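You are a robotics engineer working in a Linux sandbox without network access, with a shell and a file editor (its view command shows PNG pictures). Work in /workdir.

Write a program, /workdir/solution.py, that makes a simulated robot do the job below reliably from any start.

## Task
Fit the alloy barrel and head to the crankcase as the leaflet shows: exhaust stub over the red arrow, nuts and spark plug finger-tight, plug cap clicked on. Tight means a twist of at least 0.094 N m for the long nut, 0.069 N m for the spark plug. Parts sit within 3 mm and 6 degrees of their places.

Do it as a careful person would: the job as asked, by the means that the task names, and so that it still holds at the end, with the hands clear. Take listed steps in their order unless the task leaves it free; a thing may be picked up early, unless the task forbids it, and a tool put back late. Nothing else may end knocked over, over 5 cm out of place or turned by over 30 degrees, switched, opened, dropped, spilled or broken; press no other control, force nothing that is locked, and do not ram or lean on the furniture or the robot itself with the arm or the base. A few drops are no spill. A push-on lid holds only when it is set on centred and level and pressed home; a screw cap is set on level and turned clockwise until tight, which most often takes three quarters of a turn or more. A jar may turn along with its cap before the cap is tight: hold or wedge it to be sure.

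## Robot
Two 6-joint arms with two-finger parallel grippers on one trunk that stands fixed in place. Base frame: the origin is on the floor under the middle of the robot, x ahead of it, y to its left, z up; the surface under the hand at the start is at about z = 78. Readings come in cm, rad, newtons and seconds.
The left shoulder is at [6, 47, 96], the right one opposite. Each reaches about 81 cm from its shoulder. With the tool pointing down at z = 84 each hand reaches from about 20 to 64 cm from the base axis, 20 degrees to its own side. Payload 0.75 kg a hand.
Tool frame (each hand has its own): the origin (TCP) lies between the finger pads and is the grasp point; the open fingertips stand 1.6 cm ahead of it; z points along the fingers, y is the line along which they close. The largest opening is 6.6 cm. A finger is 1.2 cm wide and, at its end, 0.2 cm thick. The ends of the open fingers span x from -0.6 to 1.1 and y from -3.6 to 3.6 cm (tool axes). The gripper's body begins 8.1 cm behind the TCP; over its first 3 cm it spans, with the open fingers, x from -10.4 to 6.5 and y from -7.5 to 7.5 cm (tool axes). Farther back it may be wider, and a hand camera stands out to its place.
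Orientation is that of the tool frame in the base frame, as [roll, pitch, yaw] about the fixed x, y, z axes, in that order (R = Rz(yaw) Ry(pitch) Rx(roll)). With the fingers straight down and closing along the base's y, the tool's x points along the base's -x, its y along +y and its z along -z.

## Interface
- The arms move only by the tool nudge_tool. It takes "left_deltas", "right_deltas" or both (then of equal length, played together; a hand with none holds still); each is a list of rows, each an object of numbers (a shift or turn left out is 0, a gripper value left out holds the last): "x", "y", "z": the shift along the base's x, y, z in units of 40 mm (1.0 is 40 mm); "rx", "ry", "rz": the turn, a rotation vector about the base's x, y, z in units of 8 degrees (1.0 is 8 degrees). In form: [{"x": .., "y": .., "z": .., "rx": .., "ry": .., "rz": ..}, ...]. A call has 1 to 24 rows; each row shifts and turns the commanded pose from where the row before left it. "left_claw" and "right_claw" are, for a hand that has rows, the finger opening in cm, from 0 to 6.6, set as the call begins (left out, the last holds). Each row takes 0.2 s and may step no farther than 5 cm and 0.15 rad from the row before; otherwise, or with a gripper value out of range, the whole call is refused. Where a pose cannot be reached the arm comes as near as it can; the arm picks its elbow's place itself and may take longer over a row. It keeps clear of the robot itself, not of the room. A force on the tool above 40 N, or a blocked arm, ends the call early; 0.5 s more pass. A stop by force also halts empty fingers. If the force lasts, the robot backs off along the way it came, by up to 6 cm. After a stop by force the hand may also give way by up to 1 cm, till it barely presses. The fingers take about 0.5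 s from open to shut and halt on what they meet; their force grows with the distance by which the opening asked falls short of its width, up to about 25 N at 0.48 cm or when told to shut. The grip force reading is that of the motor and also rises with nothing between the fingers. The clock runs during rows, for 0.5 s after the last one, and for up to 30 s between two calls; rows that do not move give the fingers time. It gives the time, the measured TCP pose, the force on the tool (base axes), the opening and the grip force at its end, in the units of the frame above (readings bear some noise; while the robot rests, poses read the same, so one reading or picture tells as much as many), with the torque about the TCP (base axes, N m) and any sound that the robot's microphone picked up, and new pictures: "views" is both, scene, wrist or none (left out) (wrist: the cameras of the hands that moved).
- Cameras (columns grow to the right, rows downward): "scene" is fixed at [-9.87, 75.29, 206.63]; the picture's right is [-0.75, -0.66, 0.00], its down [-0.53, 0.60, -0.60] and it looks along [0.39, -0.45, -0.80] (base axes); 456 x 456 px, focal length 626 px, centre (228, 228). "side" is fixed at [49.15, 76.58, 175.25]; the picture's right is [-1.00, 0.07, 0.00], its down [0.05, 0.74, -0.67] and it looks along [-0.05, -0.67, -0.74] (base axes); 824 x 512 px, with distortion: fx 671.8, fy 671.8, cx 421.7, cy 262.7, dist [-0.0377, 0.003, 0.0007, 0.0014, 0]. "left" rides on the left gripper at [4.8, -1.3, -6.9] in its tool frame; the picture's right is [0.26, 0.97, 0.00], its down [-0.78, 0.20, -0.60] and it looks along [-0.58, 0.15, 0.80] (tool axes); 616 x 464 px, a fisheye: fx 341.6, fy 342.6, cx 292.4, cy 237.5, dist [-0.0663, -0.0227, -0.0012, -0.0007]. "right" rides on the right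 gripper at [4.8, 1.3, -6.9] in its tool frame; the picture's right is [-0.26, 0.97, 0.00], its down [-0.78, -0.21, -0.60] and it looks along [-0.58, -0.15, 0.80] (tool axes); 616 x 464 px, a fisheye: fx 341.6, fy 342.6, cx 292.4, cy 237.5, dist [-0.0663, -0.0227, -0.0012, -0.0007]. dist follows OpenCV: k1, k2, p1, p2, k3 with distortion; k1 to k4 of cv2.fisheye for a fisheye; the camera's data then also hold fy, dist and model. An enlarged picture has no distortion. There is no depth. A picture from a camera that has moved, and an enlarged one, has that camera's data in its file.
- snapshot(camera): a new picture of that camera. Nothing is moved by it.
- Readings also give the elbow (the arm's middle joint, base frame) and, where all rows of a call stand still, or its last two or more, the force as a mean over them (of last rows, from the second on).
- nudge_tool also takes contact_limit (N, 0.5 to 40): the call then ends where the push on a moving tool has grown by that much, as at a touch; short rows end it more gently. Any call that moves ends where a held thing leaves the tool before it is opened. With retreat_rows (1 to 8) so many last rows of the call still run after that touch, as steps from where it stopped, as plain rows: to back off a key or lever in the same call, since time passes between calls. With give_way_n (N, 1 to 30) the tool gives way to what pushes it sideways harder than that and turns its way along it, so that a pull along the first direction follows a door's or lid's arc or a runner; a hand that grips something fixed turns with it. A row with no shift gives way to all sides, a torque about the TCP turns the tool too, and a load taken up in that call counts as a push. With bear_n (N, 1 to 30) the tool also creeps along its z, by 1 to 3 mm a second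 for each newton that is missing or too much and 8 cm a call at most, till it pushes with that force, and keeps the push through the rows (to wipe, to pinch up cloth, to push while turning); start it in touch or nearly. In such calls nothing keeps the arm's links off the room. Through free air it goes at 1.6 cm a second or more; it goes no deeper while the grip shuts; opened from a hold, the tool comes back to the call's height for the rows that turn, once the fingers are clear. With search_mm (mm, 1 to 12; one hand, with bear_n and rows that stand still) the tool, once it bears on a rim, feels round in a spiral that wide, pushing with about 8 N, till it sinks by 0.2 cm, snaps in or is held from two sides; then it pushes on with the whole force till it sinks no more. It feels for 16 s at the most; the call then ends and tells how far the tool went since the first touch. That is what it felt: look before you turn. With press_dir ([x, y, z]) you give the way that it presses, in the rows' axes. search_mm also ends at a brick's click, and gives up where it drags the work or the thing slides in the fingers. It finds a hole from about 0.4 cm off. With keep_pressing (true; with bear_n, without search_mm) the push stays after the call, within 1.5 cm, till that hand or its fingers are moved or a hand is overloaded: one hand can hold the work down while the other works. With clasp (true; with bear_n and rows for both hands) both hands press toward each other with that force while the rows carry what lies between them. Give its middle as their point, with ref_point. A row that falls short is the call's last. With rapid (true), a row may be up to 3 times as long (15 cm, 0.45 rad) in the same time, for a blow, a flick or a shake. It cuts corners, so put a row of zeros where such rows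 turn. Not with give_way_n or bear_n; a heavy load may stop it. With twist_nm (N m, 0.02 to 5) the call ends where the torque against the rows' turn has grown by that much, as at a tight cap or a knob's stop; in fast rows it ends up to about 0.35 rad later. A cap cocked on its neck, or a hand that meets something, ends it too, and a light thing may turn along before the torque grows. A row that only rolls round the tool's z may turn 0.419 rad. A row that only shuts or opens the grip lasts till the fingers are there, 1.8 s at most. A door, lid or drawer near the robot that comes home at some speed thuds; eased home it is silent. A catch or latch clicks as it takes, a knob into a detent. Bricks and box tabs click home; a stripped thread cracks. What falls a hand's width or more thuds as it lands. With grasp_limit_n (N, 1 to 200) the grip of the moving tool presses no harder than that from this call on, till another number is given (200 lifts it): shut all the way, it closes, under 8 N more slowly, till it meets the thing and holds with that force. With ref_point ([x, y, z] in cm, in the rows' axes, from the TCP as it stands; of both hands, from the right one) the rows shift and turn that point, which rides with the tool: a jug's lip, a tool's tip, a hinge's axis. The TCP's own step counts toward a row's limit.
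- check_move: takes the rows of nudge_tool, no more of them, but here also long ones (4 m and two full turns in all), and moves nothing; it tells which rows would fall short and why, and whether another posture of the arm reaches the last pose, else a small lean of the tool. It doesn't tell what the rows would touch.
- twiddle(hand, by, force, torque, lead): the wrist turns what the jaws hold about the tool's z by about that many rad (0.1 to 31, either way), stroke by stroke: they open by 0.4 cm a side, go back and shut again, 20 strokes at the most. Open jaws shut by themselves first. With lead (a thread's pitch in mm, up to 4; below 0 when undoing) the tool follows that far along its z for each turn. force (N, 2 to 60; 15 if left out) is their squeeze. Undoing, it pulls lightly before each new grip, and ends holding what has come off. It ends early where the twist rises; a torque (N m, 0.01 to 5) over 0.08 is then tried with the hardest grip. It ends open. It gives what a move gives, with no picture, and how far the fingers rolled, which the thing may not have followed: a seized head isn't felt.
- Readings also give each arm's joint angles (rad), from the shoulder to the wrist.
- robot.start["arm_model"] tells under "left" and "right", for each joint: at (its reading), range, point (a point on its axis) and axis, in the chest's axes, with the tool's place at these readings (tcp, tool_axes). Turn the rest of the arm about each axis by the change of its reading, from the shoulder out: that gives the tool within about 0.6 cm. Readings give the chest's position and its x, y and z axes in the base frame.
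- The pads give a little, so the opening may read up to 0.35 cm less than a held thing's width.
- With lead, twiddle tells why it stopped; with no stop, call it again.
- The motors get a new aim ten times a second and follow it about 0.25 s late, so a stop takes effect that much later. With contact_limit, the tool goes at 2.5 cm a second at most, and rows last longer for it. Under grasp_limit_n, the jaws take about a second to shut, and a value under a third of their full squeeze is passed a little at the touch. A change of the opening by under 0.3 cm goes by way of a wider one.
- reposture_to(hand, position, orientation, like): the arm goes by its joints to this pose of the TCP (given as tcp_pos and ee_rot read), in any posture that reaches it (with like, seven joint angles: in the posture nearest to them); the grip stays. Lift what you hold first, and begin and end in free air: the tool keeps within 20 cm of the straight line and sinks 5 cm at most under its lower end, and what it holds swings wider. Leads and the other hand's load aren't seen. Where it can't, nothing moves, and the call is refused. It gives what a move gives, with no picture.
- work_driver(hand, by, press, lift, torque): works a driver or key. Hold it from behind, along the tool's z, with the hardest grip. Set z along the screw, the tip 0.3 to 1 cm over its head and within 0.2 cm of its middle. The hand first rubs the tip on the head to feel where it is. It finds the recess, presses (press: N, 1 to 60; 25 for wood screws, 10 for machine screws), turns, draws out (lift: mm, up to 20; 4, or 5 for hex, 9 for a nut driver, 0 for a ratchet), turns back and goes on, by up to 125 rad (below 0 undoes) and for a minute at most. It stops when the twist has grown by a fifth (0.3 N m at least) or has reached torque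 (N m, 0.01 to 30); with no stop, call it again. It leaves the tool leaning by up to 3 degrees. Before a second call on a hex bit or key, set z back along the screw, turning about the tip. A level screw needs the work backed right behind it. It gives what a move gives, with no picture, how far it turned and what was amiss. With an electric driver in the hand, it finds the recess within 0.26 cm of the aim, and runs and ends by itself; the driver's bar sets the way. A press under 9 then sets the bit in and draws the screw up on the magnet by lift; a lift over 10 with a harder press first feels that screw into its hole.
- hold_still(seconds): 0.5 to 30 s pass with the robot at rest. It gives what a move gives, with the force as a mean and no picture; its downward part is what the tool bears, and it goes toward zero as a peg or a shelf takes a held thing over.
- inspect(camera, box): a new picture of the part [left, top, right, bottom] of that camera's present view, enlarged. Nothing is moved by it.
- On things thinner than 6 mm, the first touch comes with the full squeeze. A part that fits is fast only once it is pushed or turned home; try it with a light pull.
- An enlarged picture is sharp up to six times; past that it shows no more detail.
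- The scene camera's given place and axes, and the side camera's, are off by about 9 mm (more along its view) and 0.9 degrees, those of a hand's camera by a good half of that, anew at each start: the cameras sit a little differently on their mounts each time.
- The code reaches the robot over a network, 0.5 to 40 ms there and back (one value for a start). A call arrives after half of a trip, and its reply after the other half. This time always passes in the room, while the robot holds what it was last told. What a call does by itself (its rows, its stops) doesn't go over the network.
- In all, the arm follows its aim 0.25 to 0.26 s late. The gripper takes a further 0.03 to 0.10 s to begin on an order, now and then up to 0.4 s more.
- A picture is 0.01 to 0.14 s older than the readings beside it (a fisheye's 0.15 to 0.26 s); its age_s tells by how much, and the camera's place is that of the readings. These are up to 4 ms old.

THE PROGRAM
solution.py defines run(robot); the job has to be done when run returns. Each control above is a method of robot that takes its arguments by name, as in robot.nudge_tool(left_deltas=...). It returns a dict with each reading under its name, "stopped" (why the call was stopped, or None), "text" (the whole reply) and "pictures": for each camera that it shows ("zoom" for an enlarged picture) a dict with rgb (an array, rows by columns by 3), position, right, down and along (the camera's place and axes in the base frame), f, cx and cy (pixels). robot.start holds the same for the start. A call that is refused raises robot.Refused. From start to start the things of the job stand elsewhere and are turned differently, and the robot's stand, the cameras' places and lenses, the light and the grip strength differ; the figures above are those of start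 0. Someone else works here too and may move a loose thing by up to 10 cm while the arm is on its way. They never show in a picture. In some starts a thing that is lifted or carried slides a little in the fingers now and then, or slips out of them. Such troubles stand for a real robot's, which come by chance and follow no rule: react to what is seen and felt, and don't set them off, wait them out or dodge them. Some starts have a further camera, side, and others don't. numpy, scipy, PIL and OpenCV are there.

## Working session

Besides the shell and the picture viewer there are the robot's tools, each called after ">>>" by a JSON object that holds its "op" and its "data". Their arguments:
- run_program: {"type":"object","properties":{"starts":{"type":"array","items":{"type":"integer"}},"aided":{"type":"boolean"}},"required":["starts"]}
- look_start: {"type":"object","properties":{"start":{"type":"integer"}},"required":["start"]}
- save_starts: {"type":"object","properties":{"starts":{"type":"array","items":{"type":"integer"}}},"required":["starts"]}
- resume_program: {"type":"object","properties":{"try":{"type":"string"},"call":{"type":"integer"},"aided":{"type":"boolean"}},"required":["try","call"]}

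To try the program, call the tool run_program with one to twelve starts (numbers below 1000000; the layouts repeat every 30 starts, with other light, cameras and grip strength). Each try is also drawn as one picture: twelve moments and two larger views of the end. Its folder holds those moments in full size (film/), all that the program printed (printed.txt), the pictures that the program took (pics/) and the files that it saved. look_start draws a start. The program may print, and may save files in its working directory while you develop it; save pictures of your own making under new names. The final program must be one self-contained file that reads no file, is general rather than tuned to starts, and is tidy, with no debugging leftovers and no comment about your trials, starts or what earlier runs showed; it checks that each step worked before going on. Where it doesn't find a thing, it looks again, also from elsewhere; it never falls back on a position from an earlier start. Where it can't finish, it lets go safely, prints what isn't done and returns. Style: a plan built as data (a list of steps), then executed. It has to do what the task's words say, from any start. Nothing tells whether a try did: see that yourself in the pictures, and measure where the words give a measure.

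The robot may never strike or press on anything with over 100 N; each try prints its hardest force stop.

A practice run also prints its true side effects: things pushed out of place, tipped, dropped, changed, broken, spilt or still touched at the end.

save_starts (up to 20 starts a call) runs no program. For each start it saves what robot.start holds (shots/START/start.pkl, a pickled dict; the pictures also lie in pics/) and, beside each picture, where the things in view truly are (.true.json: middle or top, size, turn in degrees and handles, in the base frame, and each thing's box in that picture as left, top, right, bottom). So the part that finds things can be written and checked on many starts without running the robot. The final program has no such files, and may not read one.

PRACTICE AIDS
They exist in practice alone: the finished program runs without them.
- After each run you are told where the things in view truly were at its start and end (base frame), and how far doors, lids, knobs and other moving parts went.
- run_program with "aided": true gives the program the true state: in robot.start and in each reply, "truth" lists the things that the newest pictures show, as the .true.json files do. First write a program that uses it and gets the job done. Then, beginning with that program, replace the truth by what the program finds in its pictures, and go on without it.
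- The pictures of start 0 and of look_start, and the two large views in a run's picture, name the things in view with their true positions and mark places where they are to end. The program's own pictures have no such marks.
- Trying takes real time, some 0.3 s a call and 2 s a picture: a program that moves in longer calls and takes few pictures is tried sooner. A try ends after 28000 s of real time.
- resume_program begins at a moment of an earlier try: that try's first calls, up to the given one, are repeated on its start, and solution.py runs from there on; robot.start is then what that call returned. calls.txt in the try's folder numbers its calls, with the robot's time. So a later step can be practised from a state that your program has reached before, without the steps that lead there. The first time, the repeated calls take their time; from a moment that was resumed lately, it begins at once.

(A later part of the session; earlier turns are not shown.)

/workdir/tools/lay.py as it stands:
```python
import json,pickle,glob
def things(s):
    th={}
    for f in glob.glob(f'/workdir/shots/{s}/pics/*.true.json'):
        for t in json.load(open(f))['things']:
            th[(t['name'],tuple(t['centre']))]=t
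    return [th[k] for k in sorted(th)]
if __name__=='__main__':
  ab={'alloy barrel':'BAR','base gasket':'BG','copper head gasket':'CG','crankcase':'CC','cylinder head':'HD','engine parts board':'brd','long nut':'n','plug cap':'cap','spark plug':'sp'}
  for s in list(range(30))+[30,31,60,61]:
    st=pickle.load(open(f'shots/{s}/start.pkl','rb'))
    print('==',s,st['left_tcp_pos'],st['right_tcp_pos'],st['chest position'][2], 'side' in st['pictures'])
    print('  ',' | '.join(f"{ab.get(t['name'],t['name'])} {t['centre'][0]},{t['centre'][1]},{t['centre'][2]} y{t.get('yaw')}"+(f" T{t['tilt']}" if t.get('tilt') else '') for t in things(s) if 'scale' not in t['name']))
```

```bash
cd /workdir; python3 tools/lay.py | sed 's/\.0 / /g; s/BG [^|]*| CG [^|]*| //' | cut -c1-420 | tail -38 | grep -v '^==' | head -17 | nl -v15
```

```text
    15	   BAR 61.8,-39.8,83.2 y-12 | CC 57.1,-10.3,89.2 y-69 | HD 44.4,-40.4,80.7 y-20 | brd 54.0,-11.0,79.3 y-90 | n 38.8,2.8,79.5 y89 | n 42.7,22.2,79.5 y137 | n 45.8,15.2,80.7 y79 | n 60.6,-22.5,80.7 y-80 | cap 63.9,23.6,79 y4 T90 | sp 52.1,23.0,81.2 y50.0
    16	   BAR 55.2,-26.3,83.2 y-90 | CC 53.6,1.4,89.2 y-90 | HD 41.3,-18.6,80.7 y-85 | brd 48.6,1.4,79.3 y-90 | n 35.8,29.9,80.7 y78 | n 36.5,-1.3,80.7 y107 | n 43.0,-10.2,80.7 y-170 | n 54.8,-8.5,80.7 y-125 | cap 40.2,37.9,80.5 y34 | sp 41.8,4.3,82.4 y-87.0
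    17	   BAR 52.9,-25.5,83.2 y33 | CC 49.0,-6.0,89.2 y-90 | HD 34.5,-33.4,80.7 y37 | brd 44.0,-6.0,79.3 y-90 | n 28.3,-20.1,79.5 y-124 | n 39.7,-2.8,80.7 y79 | n 43.6,29.5,78.7 y-13 T90 | n 47.8,23.5,80.7 y-159 | cap 50.7,30.2,80.5 y52 | sp 31.4,20.7,82.4 y-43.0
    18	   BAR 52.1,-22.5,83.2 y86 | CC 49.0,-6.0,89.2 y-90 | HD 34.1,-22.5,80.7 y-177 | brd 44.0,-6.0,79.3 y-90 | n 28.3,-1.2,79.5 y116 | n 29.7,-13.6,79.5 y-74 T54 | n 39.1,-5.7,80.7 y-171 | n 58.9,-12.3,79.5 y92 | cap 27.6,-4.9,80.5 y-178 | sp 44.6,22.9,82.4 y151.0
    19	   BAR 58.7,-29.7,83.2 y85 | CC 54.0,-1.0,89.2 y-90 | HD 37.8,-22.4,80.7 y35 | brd 49.0,-1.0,79.3 y-90 | n 33.8,4.9,78.7 y119 T90 | n 34.7,-5.5,79.5 y87 | n 57.5,-10.9,80.7 y132 | n 64.1,0.6,79.5 y125 | cap 35.8,29.3,81.7 y-58 | sp 50.7,35.0,81.2 y-122.0
    20	   BAR 61.6,-28.4,83.2 y150 | CC 54.0,-1.0,89.2 y-90 | HD 41.8,-21.0,80.7 y-85 | brd 49.0,-1.0,79.3 y-90 | n 32.8,-3.7,79.5 y-95 | n 34.0,27.3,79.5 y-105 | n 44.3,-11.2,80.7 y14 | n 64.5,-14.9,79.5 y-36 | cap 49.6,29.7,81.7 y45 | sp 44.3,2.8,82.4 y59.0
    21	   BAR 61.2,-15.2,83.2 y-4 | CC 54.0,4.0,89.2 y-90 | HD 39.9,-24.2,80.7 y96 | brd 49.0,4.0,79.3 y-90 | n 34.7,11.7,79.5 y-126 | n 41.3,-16.0,80.7 y-174 | n 50.1,32.2,80.7 y-65 | n 52.3,-21.3,80.7 y146 | cap 40.7,39.3,80.5 y-107 | sp 37.0,35.4,82.4 y69.0
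    22	   BAR 59.0,-34.9,82.9 y-44 T26 | CC 48.4,-15.5,89.2 y91 | HD 36.1,-37.6,80.7 y88 | engine leaflet 68.7,12.6,91.3 y-89 | brd 44.0,-11.0,79.3 y-90 | n 27.9,4.0,79.5 y-38 | n 29.8,-6.3,79.5 y2 | n 48.1,-5.3,80.7 y12 | n 59.2,-22.7,79.5 y136 | cap 45.3,22.9,80.5 y55 | sp 52.6,24.8,81.2 y95.0
    23	   BAR 60.0,-22.9,83.2 y-163 | CC 54.0,4.0,89.2 y-90 | HD 41.8,-16.0,80.7 y-85 | brd 49.0,4.0,79.3 y-90 | n 34.0,10.5,79.5 y78 | n 39.7,-25.1,80.7 y-162 | n 42.4,6.7,80.7 y78 | n 65.0,-5.0,78.6 y159 T90 | cap 39.5,32.5,81.7 y169 | sp 41.4,11.9,82.4 y28.0
    24	   BAR 57.5,-39.3,83.2 y86 | CC 59.5,-21.2,88.9 y-166 T6 | HD 38.1,-34.3,80.7 y-158 | engine leaflet 68.6,10.3,91.3 y-88 | brd 44.0,-16.0,79.3 y-90 | n 28.4,6.8,79.5 y34 | n 32.2,-17.2,80.7 y-177 | n 43.9,11.0,80.7 y80 | n 48.0,-41.6,80.7 y164 | cap 51.7,10.9,81.7 y168 | sp 51.3,19.6,81.2 y129.0
    25	   BAR 61.6,-36.9,83.2 y-26 | CC 59.0,-11.0,89.2 y-90 | HD 42.9,-28.8,80.7 y-82 | brd 54.0,-11.0,79.3 y-90 | n 42.1,-4.2,80.7 y-69 | n 54.3,14.9,80.7 y-146 | n 56.1,-20.9,80.7 y-60 | n 65.8,14.5,80.7 y-29 | cap 60.9,14.3,81.7 y47 | sp 38.6,3.6,81.2 y104.0
    26	   BAR 56.6,-25.9,83.2 y100 | CC 63.5,-3.3,89 y35 T6 | HD 38.2,-25.9,80.7 y64 | brd 48.6,2.7,79.3 y-89 | n 32.3,5.6,79.5 y-62 | n 35.4,-4.0,80.7 y115 | n 37.6,-10.1,80.7 y-148 | n 43.4,-14.1,80.7 y85 | cap 40.3,28.2,81.7 y76 | sp 56.8,30.9,82.4 y-14.0
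    27	   BAR 65.1,-19.8,83.2 y-121 | CC 59.0,-1.0,89.2 y-90 | HD 46.8,-21.0,80.7 y-85 | brd 54.0,-1.0,79.3 y-90 | n 37.9,12.0,79.5 y24 | n 40.7,6.7,80.7 y-77 | n 41.3,-12.4,80.7 y-84 | n 48.2,29.5,80.7 y173 | cap 44.5,33.3,79 y-175 T90 | sp 50.0,35.3,81.2 y-153.0
    28	   BAR 57.8,-36.4,83.2 y-78 | CC 54.0,-16.0,89.2 y-90 | HD 41.6,-43.3,80.7 y86 | brd 49.0,-16.0,79.3 y-90 | n 33.4,10.9,79.5 y144 | n 38.0,-11.3,80.7 y-128 | n 41.7,-24.1,80.7 y134 | n 63.9,-23.2,79.5 y102 | cap 49.4,20.3,80.5 y15 | sp 56.2,16.0,81.2 y163.0
    29	   BAR 55.7,-28.1,83.2 y59 | CC 49.0,-6.0,89.2 y-90 | HD 35.1,-34.4,80.7 y112 | engine leaflet 69.0,16.9,91.3 y-91 | brd 44.0,-6.0,79.3 y-90 | n 27.5,3.1,79.5 y37 | n 28.3,14.7,79.5 y35 | n 33.7,-11.7,80.7 y-169 | n 49.7,27.6,79.5 y-103 | cap 53.7,27.8,80.5 y120 | sp 37.9,24.0,82.4 y170.0
    30	   BAR 58.2,-27.4,83.2 y-105 | CC 59.0,-11.0,89.2 y-90 | HD 42.5,-37.3,80.7 y-2 | brd 54.0,-11.0,79.3 y-90 | n 38.0,-14.2,79.5 y158 | n 39.1,-3.5,78.7 y32 T90 | n 64.3,13.9,80.7 y166 | n 68.4,-13.2,79.5 y88 | cap 45.2,16.5,81.7 y-70 | sp 55.1,20.2,82.4 y76.0
    31	   BAR 55.2,-21.7,83.2 y0 | CC 55.9,-4.4,89.2 y12 | HD 40.3,-30.5,80.7 y53 | brd 49.0,-1.0,79.3 y-90 | n 33.7,24.7,78.6 y-127 T90 | n 38.8,5.7,80.7 y-169 | n 39.6,-19.5,80.7 y-128 | n 40.4,25.1,80.7 y-127 | cap 33.9,33.2,79 y50 T90 | sp 42.6,33.9,81.2 y73.0
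```

```bash
cd /workdir; cat > solution.py <<'E'
import numpy as np, time
def run(robot):
    print([a for a in dir(robot) if not a.startswith('_')])
    for box in [[0,130,120,250],[100,130,240,270],[0,200,130,330],[110,200,240,330],[0,300,130,430],[100,260,230,390],[230,170,380,320],[320,180,450,310],[130,290,280,440],[250,290,400,440]]:
        r=robot.inspect(camera='scene',box=box)
    print(r['text'])
    print({k:(v if k!='rgb' else v.shape) for k,v in r['pictures']['zoom'].items()})
E
```

```text
(no output)
```

>>> {"op": "run_program", "data": {"starts": [4]}}

```text
start 4: the program ran to its end; ended at 0 s after 10 calls; force stops 0; side effects: none; picture: runs/003_start4/film.png
truly, at the start (base frame, cm): crankcase middle [56.3, 0.3, 89.2], turned 13.0 degrees; base gasket middle [41.2, 21.5, 80.1], turned -84.0 degrees; alloy barrel middle [58.2, -20.7, 83.2], turned 44.0 degrees; copper head gasket middle [55.0, 21.0, 80.0], turned -98.0 degrees; cylinder head middle [41.8, -16.0, 80.7], turned -85.0 degrees; long nut middle [56.3, 30.6, 80.7], turned 87.0 degrees; long nut middle [46.8, 35.2, 80.7], turned -37.0 degrees; long nut middle [32.4, 13.0, 79.5], turned 7.0 degrees; long nut middle [43.1, -7.4, 80.7], turned 167.0 degrees; spark plug middle [50.1, 39.2, 81.2], turned 6.0 degrees; plug cap middle [39.3, 9.9, 81.7], turned 36.0 degrees; engine parts board middle [49.0, 4.0, 79.3], turned -90.0 degrees
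truly, at the end (base frame, cm): crankcase middle [56.3, 0.3, 89.2], turned 13.0 degrees; base gasket middle [41.2, 21.5, 80.1], turned -84.0 degrees; alloy barrel middle [58.2, -20.7, 83.2], turned 44.0 degrees; copper head gasket middle [55.0, 21.0, 80.0], turned -98.0 degrees; cylinder head middle [41.8, -16.0, 80.7], turned -85.0 degrees; long nut middle [56.3, 30.6, 80.7], turned 87.0 degrees; long nut middle [46.8, 35.2, 80.7], turned -37.0 degrees; long nut middle [32.4, 13.0, 79.5], turned 7.0 degrees; long nut middle [43.1, -7.4, 80.7], turned 167.0 degrees; spark plug middle [50.1, 39.2, 81.2], turned 6.0 degrees; plug cap middle [39.3, 9.9, 81.7], turned 36.0 degrees; engine parts board middle [49.0, 4.0, 79.3], turned -90.0 degrees
['Refused', 'start']
3.04 times; it has an f, cx and cy of its own
{'position': array([  5.34,  77.74, 143.33]), 'right': array([-0.7669, -0.6418,  0.    ]), 'down': array([-0.329 ,  0.3932, -0.8586]), 'along': array([ 0.551 , -0.6584, -0.5127]), 'f': 1801.2, 'cx': -66.9, 'cy': -188.5, 'age_s': 0.115, 'rgb': (456, 456, 3)}
```

```bash
cd /workdir; ls -R runs/003_start4; cat runs/003_start4/calls.txt; cat > tools/mont.py <<'E'
import sys
from PIL import Image
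def mont(files,out,cols=3,scale=1):
    ims=[Image.open(f).convert('RGB') for f in files]
    ims=[i.resize((int(i.width*scale),int(i.height*scale)),Image.LANCZOS) for i in ims]
    w=max(i.width for i in ims);h=max(i.height for i in ims)
    W=Image.new('RGB',(w*min(cols,len(ims)),h*((len(ims)+cols-1)//cols)))
    for k,i in enumerate(ims): W.paste(i,((k%cols)*w,(k//cols)*h))
    W.save(out)
if __name__=='__main__':
    mont(sys.argv[4:],sys.argv[1],int(sys.argv[2]),float(sys.argv[3]))
E
python3 tools/mont.py pics/m.png 4 1 runs/003_start4/pics/*zoom*.png
```

```text
runs/003_start4:
calls.txt
film
film.png
pics
printed.txt
solution.py

runs/003_start4/film:
00_0s.png
01_0s.png
02_0s.png
03_0s.png
04_0s.png
05_0s.png
06_0s.png
07_0s.png
08_0s.png
09_0s.png
10_0s.png
11_0s.png

runs/003_start4/pics:
000_left.json
000_left.png
000_right.json
000_right.png
000_scene.json
000_scene.png
000_side.json
000_side.png
001_zoom.json
001_zoom.png
002_zoom.json
002_zoom.png
003_zoom.json
003_zoom.png
004_zoom.json
004_zoom.png
005_zoom.json
005_zoom.png
006_zoom.json
006_zoom.png
007_zoom.json
007_zoom.png
008_zoom.json
008_zoom.png
009_zoom.json
009_zoom.png
010_zoom.json
010_zoom.png
1 0.1 s inspect
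2 0.1 s inspect
3 0.1 s inspect
4 0.1 s inspect
5 0.2 s inspect
6 0.2 s inspect
7 0.2 s inspect
8 0.3 s inspect
9 0.3 s inspect
10 0.3 s inspect
```

View /workdir/pics/m.png

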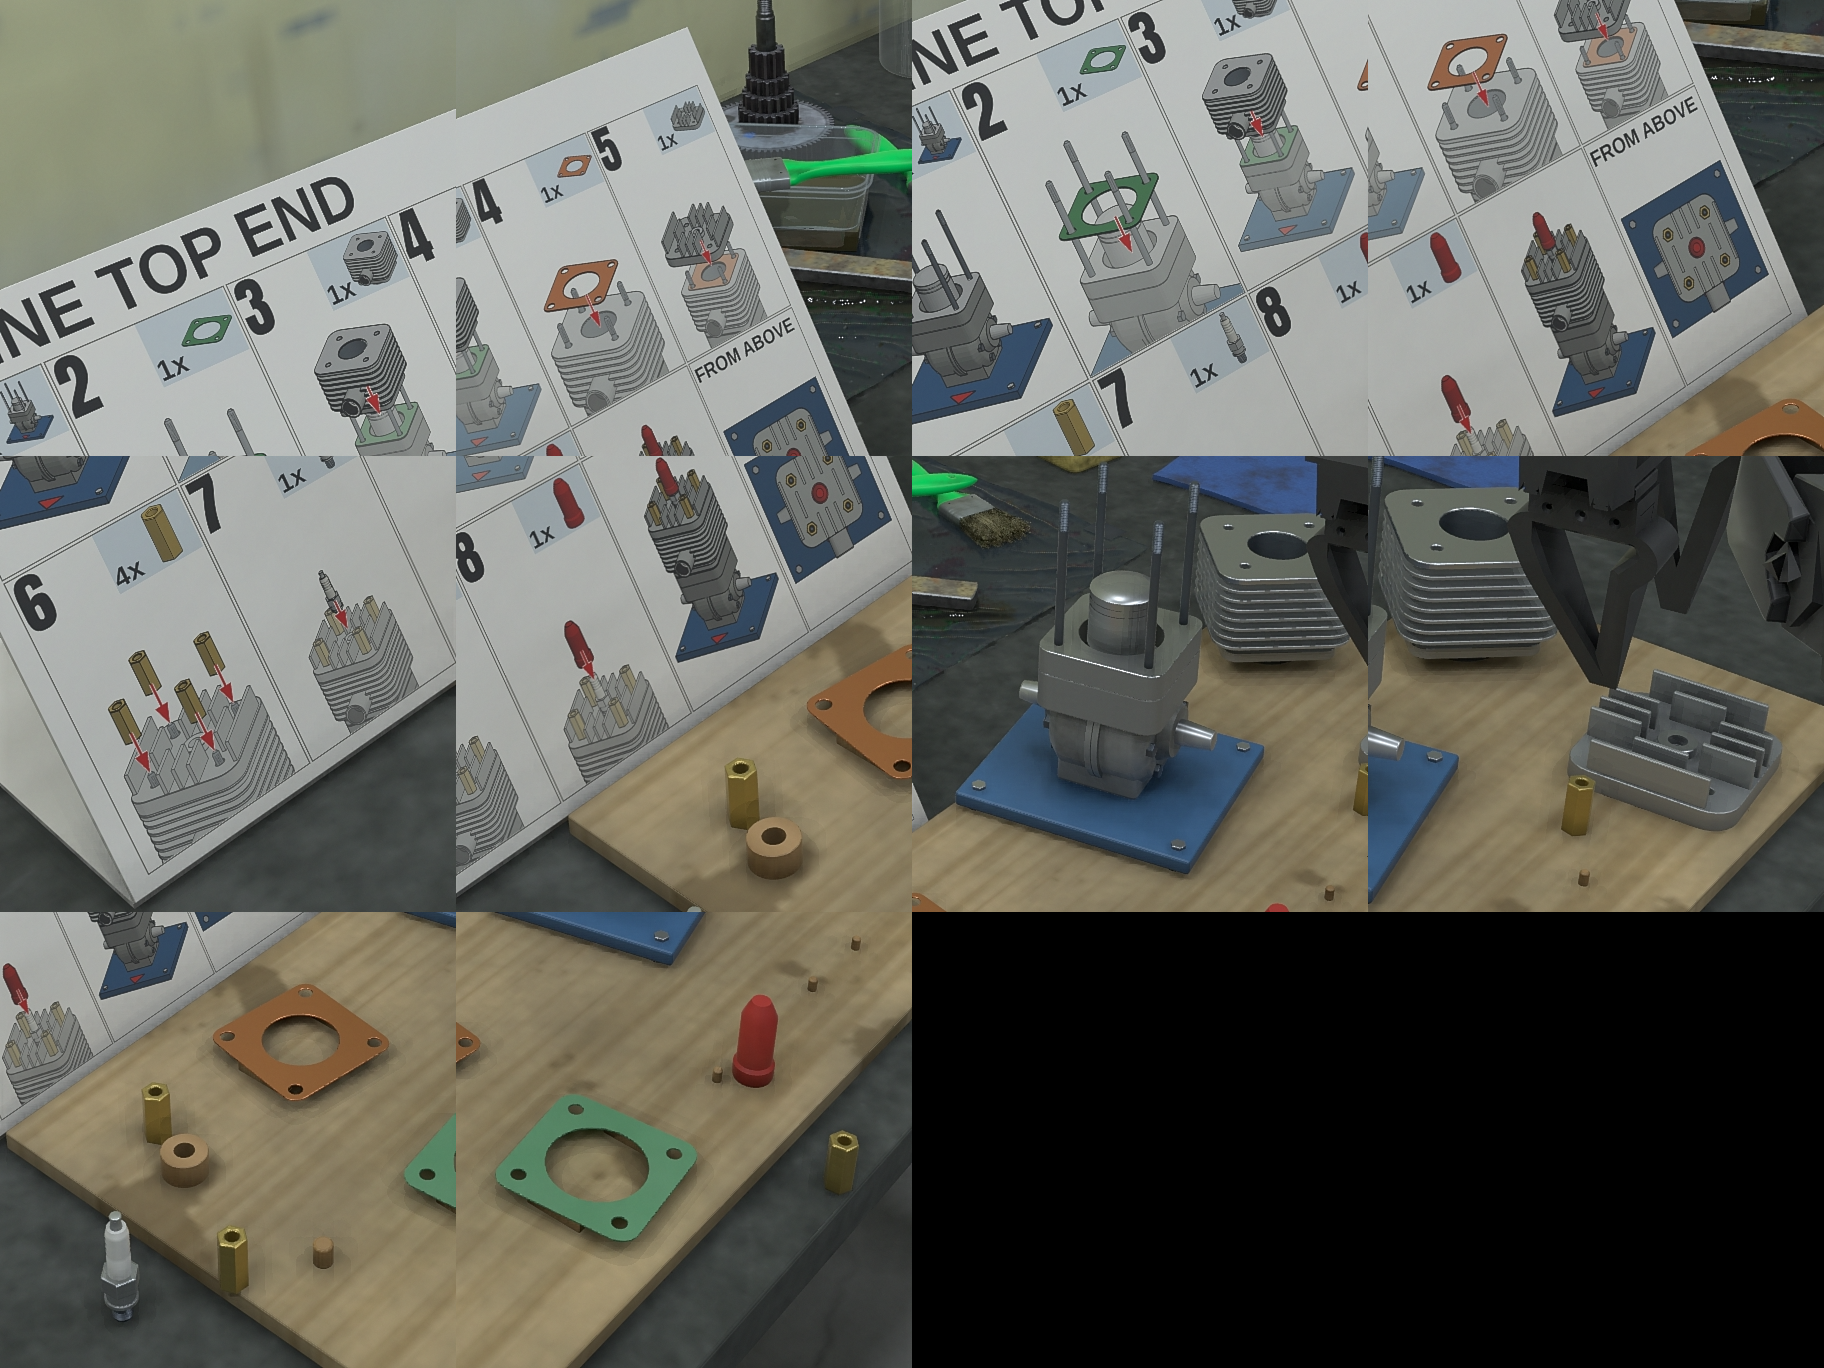

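```bash
cd /workdir; cat > solution.py <<'E'
import numpy as np, time, pickle
from scipy.spatial.transform import Rotation as Ro
def run(robot):
    r=robot.start
    def show(tag,r,h='right'):
        print(tag,r['t'],r[h+'_tcp_pos'],r[h+'_ee_rot'],r[h+'_wrist_force'],r[h+'_wrist_torque'],r[h+'_gripper_width'],r[h+'_grip_force'],r[h+'_joint angles'],r['stopped'],round(time.time()-t0,1))
    t0=time.time()
    show('s',r)
    r=robot.nudge_tool(right_deltas=[{}]); show('0',r); print(r['text'])
    r=robot.nudge_tool(right_deltas=[{}]*5); show('0',r)
    for ax in 'xyz':
        r=robot.nudge_tool(right_deltas=[{ax:0.25}]*4); show(ax+'+4',r)
        r=robot.nudge_tool(right_deltas=[{}]*3); show('0',r)
        for k in range(6):
            r=robot.nudge_tool(right_deltas=[{ax:-0.025}]); show(ax+'-0.1',r)
        r=robot.nudge_tool(right_deltas=[{ax:-0.85/4}]*4); show(ax+'-3.4',r)
        r=robot.nudge_tool(right_deltas=[{}]*3); show('0',r)
    for ax in ('rx','ry','rz'):
        r=robot.nudge_tool(right_deltas=[{ax:0.5}]*4); show(ax+'+16',r)
        for k in range(4):
            r=robot.nudge_tool(right_deltas=[{ax:-0.0625}]); show(ax+'-0.5',r)
        r=robot.nudge_tool(right_deltas=[{ax:-1.75/4}]*4); show(ax+'-14',r)
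    r=robot.snapshot(camera='right'); print(r.keys(), time.time()-t0)
    r=robot.inspect(camera='right',box=[0,0,616,464]); print(r['text'],{k:(v if k!='rgb' else v.shape) for k,v in r['pictures']['zoom'].items()}, time.time()-t0)
    r=robot.inspect(camera='right',box=[140,90,460,330]); print(r['text'],{k:(v if k!='rgb' else v.shape) for k,v in r['pictures']['zoom'].items()}, time.time()-t0)
    r=robot.inspect(camera='right',box=[400,40,560,200]); print(r['text'],{k:(v if k!='rgb' else v.shape) for k,v in r['pictures']['zoom'].items()}, time.time()-t0)
    for w in (3,1.3,0):
        r=robot.nudge_tool(right_deltas=[{}]*3,right_claw=w,views='wrist'); show('claw',r)
    r=robot.inspect(camera='right',box=[220,100,380,260]); print(r['text'],{k:(v if k!='rgb' else v.shape) for k,v in r['pictures']['zoom'].items()}, time.time()-t0)
    print(robot.check_move(right_deltas=[{'x':10}]))
E
```

```text
(no output)
```

>>> {"op": "run_program", "data": {"starts": [0]}}

```text
start 0: the program ran to its end; ended at 52 s after 59 calls; force stops 0; side effects: none; picture: runs/004_start0/film.png
truly, at the start (base frame, cm): crankcase middle [59.0, -11.0, 89.2], turned -90.0 degrees; base gasket middle [46.2, 6.5, 80.1], turned -84.0 degrees; alloy barrel middle [58.2, -27.4, 83.2], turned -105.0 degrees; copper head gasket middle [60.0, 6.0, 80.0], turned -98.0 degrees; cylinder head middle [42.5, -37.3, 80.7], turned -2.0 degrees; long nut middle [38.0, -14.2, 79.5], turned 158.0 degrees; long nut middle [39.1, -3.5, 78.7], turned 32.0 degrees; long nut middle [64.3, 13.9, 80.7], turned 166.0 degrees; long nut middle [68.4, -13.2, 79.5], turned 88.0 degrees; spark plug middle [55.1, 20.2, 82.4], turned 76.0 degrees; plug cap middle [45.2, 16.5, 81.7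], turned -70.0 degrees; engine parts board middle [54.0, -11.0, 79.3], turned -90.0 degrees; parts scale tare button middle [64.9, 59.5, 79.9], slid to -0.0 (shut 0.0, open 0.2); parts scale middle [73.5, 65.0, 78.9], turned -90.0 degrees
truly, at the end (base frame, cm): crankcase middle [59.0, -11.0, 89.2], turned -90.0 degrees; base gasket middle [46.2, 6.5, 80.1], turned -84.0 degrees; alloy barrel middle [58.2, -27.4, 83.2], turned -105.0 degrees; copper head gasket middle [60.0, 6.0, 80.0], turned -98.0 degrees; cylinder head middle [42.5, -37.3, 80.7], turned -2.0 degrees; long nut middle [38.0, -14.2, 79.5], turned 158.0 degrees; long nut middle [39.1, -3.5, 78.7], turned 32.0 degrees; long nut middle [64.3, 13.9, 80.7], turned 166.0 degrees; long nut middle [68.4, -13.2, 79.5], turned 88.0 degrees; spark plug middle [55.1, 20.2, 82.4], turned 76.0 degrees; plug cap middle [45.2, 16.5, 81.7], turned -70.0 degrees; engine parts board middle [54.0, -11.0, 79.3], turned -90.0 degrees; parts scale tare button middle [64.9, 59.5, 79.9], slid to -0.0 (shut 0.0, open 0.2); parts scale middle [73.5, 65.0, 78.9], turned -90.0 degrees
truly, parts that move: parts scale tare button slides from 0 (shut) to 2 (open) mm: -0 at the start, -0 to -0 on the way, -0 at the end
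7.7
rz-0.5 46.2 [35.85, -21.52, 104.72] [-3.133, -0.023, -2.888] [3.9, 4.0, 0.8] [-0.02, -0.04, 0.01] 6.62 0.0 [0.705, 0.129, 0.0, 1.454, 0.002, 1.585, 0.452] None 38.2
rz-14 47.5 [35.84, -21.52, 104.72] [-3.128, -0.019, -3.136] [3.8, 5.1, 1.1] [-0.03, -0.02, 0.01] 6.62 0.2 [0.707, 0.127, 0.0, 1.454, 0.002, 1.585, 0.7] None 39.1
dict_keys(['stopped', 'text', 'taken', 'pictures']) 40.29557180404663
0.42 times; it has an f, cx and cy of its own {'position': array([ 31.21, -20.27, 111.69]), 'right': array([ 0.2501,  0.968 , -0.0199]), 'down': array([ 0.7884, -0.1917,  0.5845]), 'along': array([ 0.5621, -0.1618, -0.8111]), 'f': 143.6, 'cx': 307.8, 'cy': 307.8, 'age_s': 0.208, 'rgb': (616, 616, 3)} 41.260077238082886
1.58 times; it has an f, cx and cy of its own {'position': array([ 31.21, -20.27, 111.69]), 'right': array([ 0.2501,  0.968 , -0.0199]), 'down': array([ 0.7884, -0.1917,  0.5845]), 'along': array([ 0.562 , -0.1618, -0.8111]), 'f': 540.7, 'cx': 289.5, 'cy': 366.7, 'age_s': 0.181, 'rgb': (616, 616, 3)} 42.18090534210205
1.43 times; it has an f, cx and cy of its own {'position': array([ 31.21, -20.27, 111.69]), 'right': array([ 0.2501,  0.968 , -0.0199]), 'down': array([ 0.7884, -0.1917,  0.5845]), 'along': array([ 0.562 , -0.1618, -0.8111]), 'f': 487.9, 'cx': -161.0, 'cy': 621.6, 'age_s': 0.178, 'rgb': (616, 616, 3)} 42.98451542854309
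claw 49.0 [35.83, -21.53, 104.73] [-3.128, -0.019, -3.136] [3.6, 3.2, 0.8] [0.0, 0.0, 0.01] 2.99 0.1 [0.707, 0.127, 0.0, 1.454, 0.002, 1.585, 0.7] None 45.0
claw 50.3 [35.82, -21.53, 104.73] [-3.128, -0.019, -3.136] [3.2, 3.2, 0.2] [0.0, -0.04, -0.03] 1.31 0.1 [0.707, 0.127, 0.0, 1.454, 0.002, 1.585, 0.7] None 46.7
claw 51.7 [35.8, -21.52, 104.71] [-3.128, -0.019, -3.136] [4.4, 2.8, 0.8] [-0.02, -0.01, 0.0] 0.0 19.7 [0.707, 0.127, 0.0, 1.456, 0.002, 1.585, 0.7] None 48.6
3.50 times; it has an f, cx and cy of its own {'position': array([ 31.18, -20.29, 111.71]), 'right': array([ 0.2499,  0.9681, -0.0198]), 'down': array([ 0.7885, -0.1916,  0.5844]), 'along': array([ 0.562 , -0.1616, -0.8112]), 'f': 1195.8, 'cx': 277.1, 'cy': 532.5, 'age_s': 0.178, 'rgb': (616, 616, 3)} 49.59146165847778
{'stopped': None, 'text': 'right hand would fall short: row 1 (row 1: the arm is stretched; short by 23.3 cm and 0.0 rad; no clear posture reaches the last pose from here)', 'right hand would fall short': 'row 1 (row 1: the arm is stretched; short by 23.3 cm and 0.0 rad; no clear posture reaches the last pose from here)', 'pictures': {}}
```

```bash
cd /workdir; head -66 runs/004_start0/printed.txt | sed 's/ None//; s/, /,/g'; ls runs/004_start0/pics; python3 tools/mont.py pics/m.png 3 1 $(ls runs/004_start0/pics/*.png | tail -8)
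```

```text
s 0.0 [35.73,-21.59,105.08] [-3.133,-0.011,-3.138] [0.0,-0.1,0.0] [-0.02,-0.03,0.0] 6.62 0.1 [0.707,0.117,0.0,1.457,0.002,1.583,0.703] 0.0
0 0.8 [35.73,-21.59,105.08] [-3.133,-0.011,-3.138] [-1.0,-1.2,-1.4] [0.07,-0.13,0.01] 6.62 0.0 [0.707,0.117,0.0,1.456,0.002,1.583,0.703] 0.6
t: 0.8
left_tcp_pos: [37.53,64.84,103.91]
left_ee_rot: [-3.131,-0.026,-3.138]
left_wrist_force: [-0.1,0.4,-1.0]
left_mean force: [0.07,-0.07,-0.21]
left_wrist_torque: [0.0,-0.06,-0.05]
left_gripper_width: 6.61
left_grip_force: 0.1
left_joint angles: [-0.513,0.031,0.0,1.604,-0.003,1.536,-0.511]
left_elbow: [12.11,50.41,126.03]
right_tcp_pos: [35.73,-21.59,105.08]
right_ee_rot: [-3.133,-0.011,-3.138]
right_wrist_force: [-1.0,-1.2,-1.4]
right_mean force: [-1.43,-0.58,-1.48]
right_wrist_torque: [0.07,-0.13,0.01]
right_gripper_width: 6.62
right_grip_force: 0.0
right_joint angles: [0.707,0.117,0.0,1.456,0.002,1.583,0.703]
right_elbow: [12.89,-40.82,125.05]
right joints allow a turn about the tool's z of: [2.269,-3.665]
chest position: [-0.0,-0.0,95.99]
chest axes: [[1.0,0.0,0.0],[0.0,1.0,0.0],[0.0,0.0,1.0]]
0 2.3 [35.73,-21.58,105.09] [-3.133,-0.011,-3.138] [-0.9,-1.4,-2.0] [0.04,-0.11,0.0] 6.62 0.1 [0.707,0.117,0.0,1.456,0.002,1.583,0.703] 1.4
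x+4 3.6 [39.59,-21.71,105.04] [-3.135,-0.011,-3.14] [-5.3,-3.7,-3.4] [0.07,-0.11,-0.04] 6.62 0.0 [0.646,0.22,0.0,1.316,0.002,1.62,0.642] 2.9
0 4.8 [39.62,-21.69,105.05] [-3.135,-0.011,-3.138] [-5.8,-3.9,-3.2] [0.03,-0.09,0.02] 6.62 0.0 [0.644,0.22,0.0,1.314,0.002,1.62,0.641] 3.7
x-0.1 5.5 [39.63,-21.69,105.05] [-3.135,-0.011,-3.138] [-2.3,-2.6,-0.4] [0.02,-0.03,-0.01] 6.62 0.0 [0.644,0.22,0.0,1.314,0.002,1.62,0.641] 4.2
x-0.1 6.2 [39.63,-21.68,105.05] [-3.135,-0.011,-3.138] [-1.4,-1.9,-1.6] [-0.02,-0.05,0.01] 6.62 0.0 [0.646,0.222,0.0,1.314,0.002,1.62,0.642] 5.1
x-0.1 7.0 [39.62,-21.62,105.07] [-3.135,-0.011,-3.14] [-0.1,-0.8,0.2] [0.06,-0.08,0.0] 6.62 0.1 [0.646,0.222,0.0,1.314,0.002,1.62,0.644] 5.8
x-0.1 7.7 [39.55,-21.62,105.03] [-3.135,-0.013,-3.14] [3.7,1.7,2.9] [-0.06,0.06,0.01] 6.62 0.0 [0.648,0.222,0.0,1.316,0.002,1.62,0.644] 6.4
x-0.1 8.5 [39.51,-21.59,105.0] [-3.133,-0.013,-3.14] [4.7,1.9,2.5] [-0.05,0.02,-0.01] 6.62 0.1 [0.648,0.222,0.0,1.316,0.002,1.62,0.646] 7.1
x-0.1 9.2 [39.41,-21.61,104.83] [-3.129,-0.017,-3.14] [4.3,2.6,1.9] [-0.05,0.05,0.0] 6.62 0.1 [0.649,0.222,0.0,1.323,0.002,1.62,0.648] 7.8
x-3.4 10.5 [36.0,-21.55,104.66] [-3.124,-0.021,-3.138] [6.0,5.4,2.7] [-0.12,0.15,0.05] 6.62 0.0 [0.703,0.134,0.0,1.447,0.002,1.588,0.698] 9.0
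0 11.7 [35.97,-21.57,104.65] [-3.124,-0.023,-3.138] [5.3,4.5,1.9] [-0.13,0.11,-0.01] 6.62 0.1 [0.703,0.133,0.0,1.449,0.002,1.588,0.698] 10.1
y+4 13.0 [35.63,-17.83,105.06] [-3.133,-0.011,-3.138] [-3.7,-4.2,-3.2] [0.1,-0.08,0.01] 6.62 0.0 [0.777,0.202,0.0,1.342,0.002,1.611,0.773] 11.4
0 14.1 [35.65,-17.81,105.08] [-3.133,-0.011,-3.138] [-4.8,-4.0,-2.3] [0.11,-0.08,0.03] 6.62 0.1 [0.777,0.202,0.0,1.34,0.002,1.613,0.773] 12.3
y-0.1 14.9 [35.65,-17.8,105.09] [-3.133,-0.011,-3.138] [-4.2,-4.5,-2.4] [0.09,-0.11,0.01] 6.62 0.1 [0.777,0.202,0.0,1.34,0.002,1.613,0.773] 12.9
y-0.1 15.6 [35.65,-17.8,105.09] [-3.133,-0.011,-3.138] [-2.1,-2.8,-2.2] [0.13,-0.13,0.01] 6.62 0.1 [0.777,0.204,0.0,1.339,0.002,1.613,0.773] 13.5
y-0.1 16.3 [35.65,-17.8,105.1] [-3.133,-0.011,-3.138] [-2.7,-1.5,-2.5] [0.1,-0.14,-0.01] 6.62 0.1 [0.777,0.204,0.0,1.339,0.002,1.613,0.773] 14.4
y-0.1 17.1 [35.69,-17.84,105.05] [-3.133,-0.011,-3.138] [1.4,0.9,1.4] [0.01,0.04,0.02] 6.62 0.1 [0.775,0.204,0.0,1.339,0.002,1.613,0.771] 15.1
y-0.1 17.8 [35.75,-17.9,105.08] [-3.133,-0.011,-3.138] [2.3,2.8,1.4] [0.0,-0.03,-0.02] 6.62 0.0 [0.773,0.204,0.0,1.339,0.002,1.613,0.77] 15.7
y-0.1 18.5 [35.74,-18.0,104.92] [-3.129,-0.014,-3.138] [4.0,4.6,2.2] [-0.03,0.07,0.0] 6.62 0.1 [0.771,0.204,0.0,1.344,0.002,1.613,0.768] 16.3
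y-3.4 19.9 [35.87,-21.3,104.62] [-3.124,-0.023,-3.14] [5.7,5.6,2.7] [-0.11,0.12,-0.03] 6.62 0.1 [0.709,0.136,0.0,1.445,0.002,1.588,0.707] 17.2
0 21.0 [35.86,-21.32,104.61] [-3.124,-0.023,-3.14] [6.4,5.1,2.5] [-0.12,0.15,-0.02] 6.62 0.1 [0.709,0.134,0.0,1.447,0.002,1.588,0.707] 17.8
z+4 22.4 [35.78,-21.5,108.61] [-3.127,-0.019,-3.138] [-1.7,-1.8,-3.5] [0.13,-0.13,-0.01] 6.62 0.3 [0.707,0.134,0.0,1.316,0.002,1.717,0.703] 19.2
0 23.5 [35.79,-21.51,108.71] [-3.127,-0.019,-3.138] [-2.3,-1.1,-3.3] [0.11,-0.13,-0.03] 6.62 0.1 [0.707,0.134,0.0,1.312,0.002,1.719,0.703] 20.2
z-0.1 24.2 [35.79,-21.51,108.72] [-3.128,-0.017,-3.138] [0.8,0.0,-0.8] [-0.05,0.09,-0.04] 6.62 0.0 [0.707,0.133,0.0,1.311,0.002,1.719,0.703] 20.9
z-0.1 24.9 [35.8,-21.5,108.73] [-3.129,-0.017,-3.138] [1.3,1.7,1.1] [-0.1,0.12,0.03] 6.62 0.0 [0.707,0.133,0.0,1.311,0.002,1.719,0.703] 21.6
z-0.1 25.8 [35.84,-21.46,108.67] [-3.129,-0.016,-3.138] [3.5,2.8,2.9] [-0.1,0.12,-0.03] 6.62 0.1 [0.707,0.133,0.0,1.314,0.002,1.714,0.703] 22.3
z-0.1 26.5 [35.85,-21.46,108.67] [-3.131,-0.014,-3.138] [3.7,3.5,3.5] [-0.09,0.15,-0.03] 6.62 0.1 [0.707,0.133,0.0,1.314,0.002,1.712,0.703] 23.0
z-0.1 27.3 [35.85,-21.43,108.59] [-3.131,-0.014,-3.138] [2.9,2.2,2.4] [-0.13,0.13,0.01] 6.62 0.0 [0.707,0.133,0.0,1.318,0.002,1.71,0.703] 23.8
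z-0.1 28.0 [35.87,-21.43,108.52] [-3.131,-0.014,-3.138] [2.8,2.9,3.0] [-0.09,0.12,0.02] 6.62 0.2 [0.707,0.133,0.0,1.319,0.002,1.707,0.703] 24.5
z-3.4 29.3 [35.78,-21.47,104.74] [-3.124,-0.023,-3.138] [5.8,4.5,2.2] [-0.11,0.13,0.01] 6.62 0.1 [0.707,0.129,0.0,1.45,0.002,1.59,0.703] 25.3
0 30.5 [35.78,-21.47,104.72] [-3.126,-0.021,-3.138] [4.7,3.8,2.3] [-0.09,0.13,-0.02] 6.62 0.0 [0.707,0.129,0.0,1.452,0.002,1.588,0.703] 25.9
rx+16 31.8 [35.8,-21.44,104.73] [2.883,-0.017,-3.135] [6.0,3.9,1.6] [-0.13,0.09,0.01] 6.62 0.1 [0.595,0.019,0.0,1.614,0.229,1.382,0.562] 26.6
rx-0.5 32.5 [35.84,-21.53,104.72] [2.883,-0.018,-3.138] [2.3,1.3,-0.9] [0.04,0.03,0.0] 6.62 0.1 [0.593,0.019,0.0,1.614,0.229,1.382,0.564] 27.4
rx-0.5 33.3 [35.73,-21.59,104.66] [2.892,-0.021,-3.14] [-1.5,-1.6,-2.5] [0.16,-0.14,-0.04] 6.62 0.2 [0.597,0.017,0.0,1.614,0.222,1.388,0.571] 28.0
rx-0.5 34.0 [35.78,-21.66,104.68] [2.896,-0.019,-3.141] [0.3,0.1,-3.2] [0.1,-0.1,-0.02] 6.62 0.0 [0.597,0.017,0.0,1.614,0.216,1.389,0.572] 28.5
rx-0.5 34.7 [35.71,-21.7,104.83] [2.904,-0.019,3.14] [-2.1,-1.1,-3.0] [0.14,-0.1,0.0] 6.62 0.1 [0.6,0.017,0.0,1.607,0.209,1.4,0.581] 29.0
rx-14 36.1 [35.62,-21.63,105.15] [3.142,-0.011,-3.14] [-3.9,-4.1,-3.4] [0.16,-0.07,0.02] 6.62 0.1 [0.703,0.108,0.0,1.464,0.009,1.578,0.702] 29.9
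ry+16 37.6 [35.6,-21.52,105.14] [-3.133,-0.283,-3.138] [-5.4,-4.9,-3.4] [0.05,-0.17,-0.03] 6.62 0.0 [0.63,0.264,0.0,1.276,0.164,1.836,0.649] 30.8
ry-0.5 38.4 [35.6,-21.5,105.16] [-3.134,-0.285,-3.138] [-5.2,-3.9,-2.9] [0.0,-0.12,-0.04] 6.62 0.0 [0.63,0.264,0.0,1.276,0.166,1.836,0.648] 31.7
ry-0.5 39.1 [35.7,-21.51,105.12] [-3.135,-0.279,-3.138] [0.5,-0.8,-0.1] [-0.03,0.16,0.04] 6.62 0.1 [0.63,0.264,0.0,1.276,0.162,1.831,0.649] 32.3
ry-0.5 39.8 [35.86,-21.5,105.06] [-3.133,-0.273,-3.14] [3.6,2.7,3.3] [-0.07,0.18,0.04] 6.62 0.0 [0.63,0.265,0.0,1.278,0.157,1.824,0.649] 33.0
ry-0.5 40.6 [35.84,-21.47,104.82] [-3.131,-0.269,3.141] [6.1,4.2,2.8] [-0.04,0.16,0.04] 6.62 0.2 [0.632,0.264,0.0,1.285,0.154,1.817,0.649] 33.7
000_left.json
000_left.png
000_right.json
000_right.png
000_scene.json
000_scene.png
000_side.json
000_side.png
059_right.json
059_right.png
060_zoom.json
060_zoom.png
061_zoom.json
061_zoom.png
062_zoom.json
062_zoom.png
063_right.json
063_right.png
065_right.json
065_right.png
066_right.json
066_right.png
067_zoom.json
067_zoom.png
```

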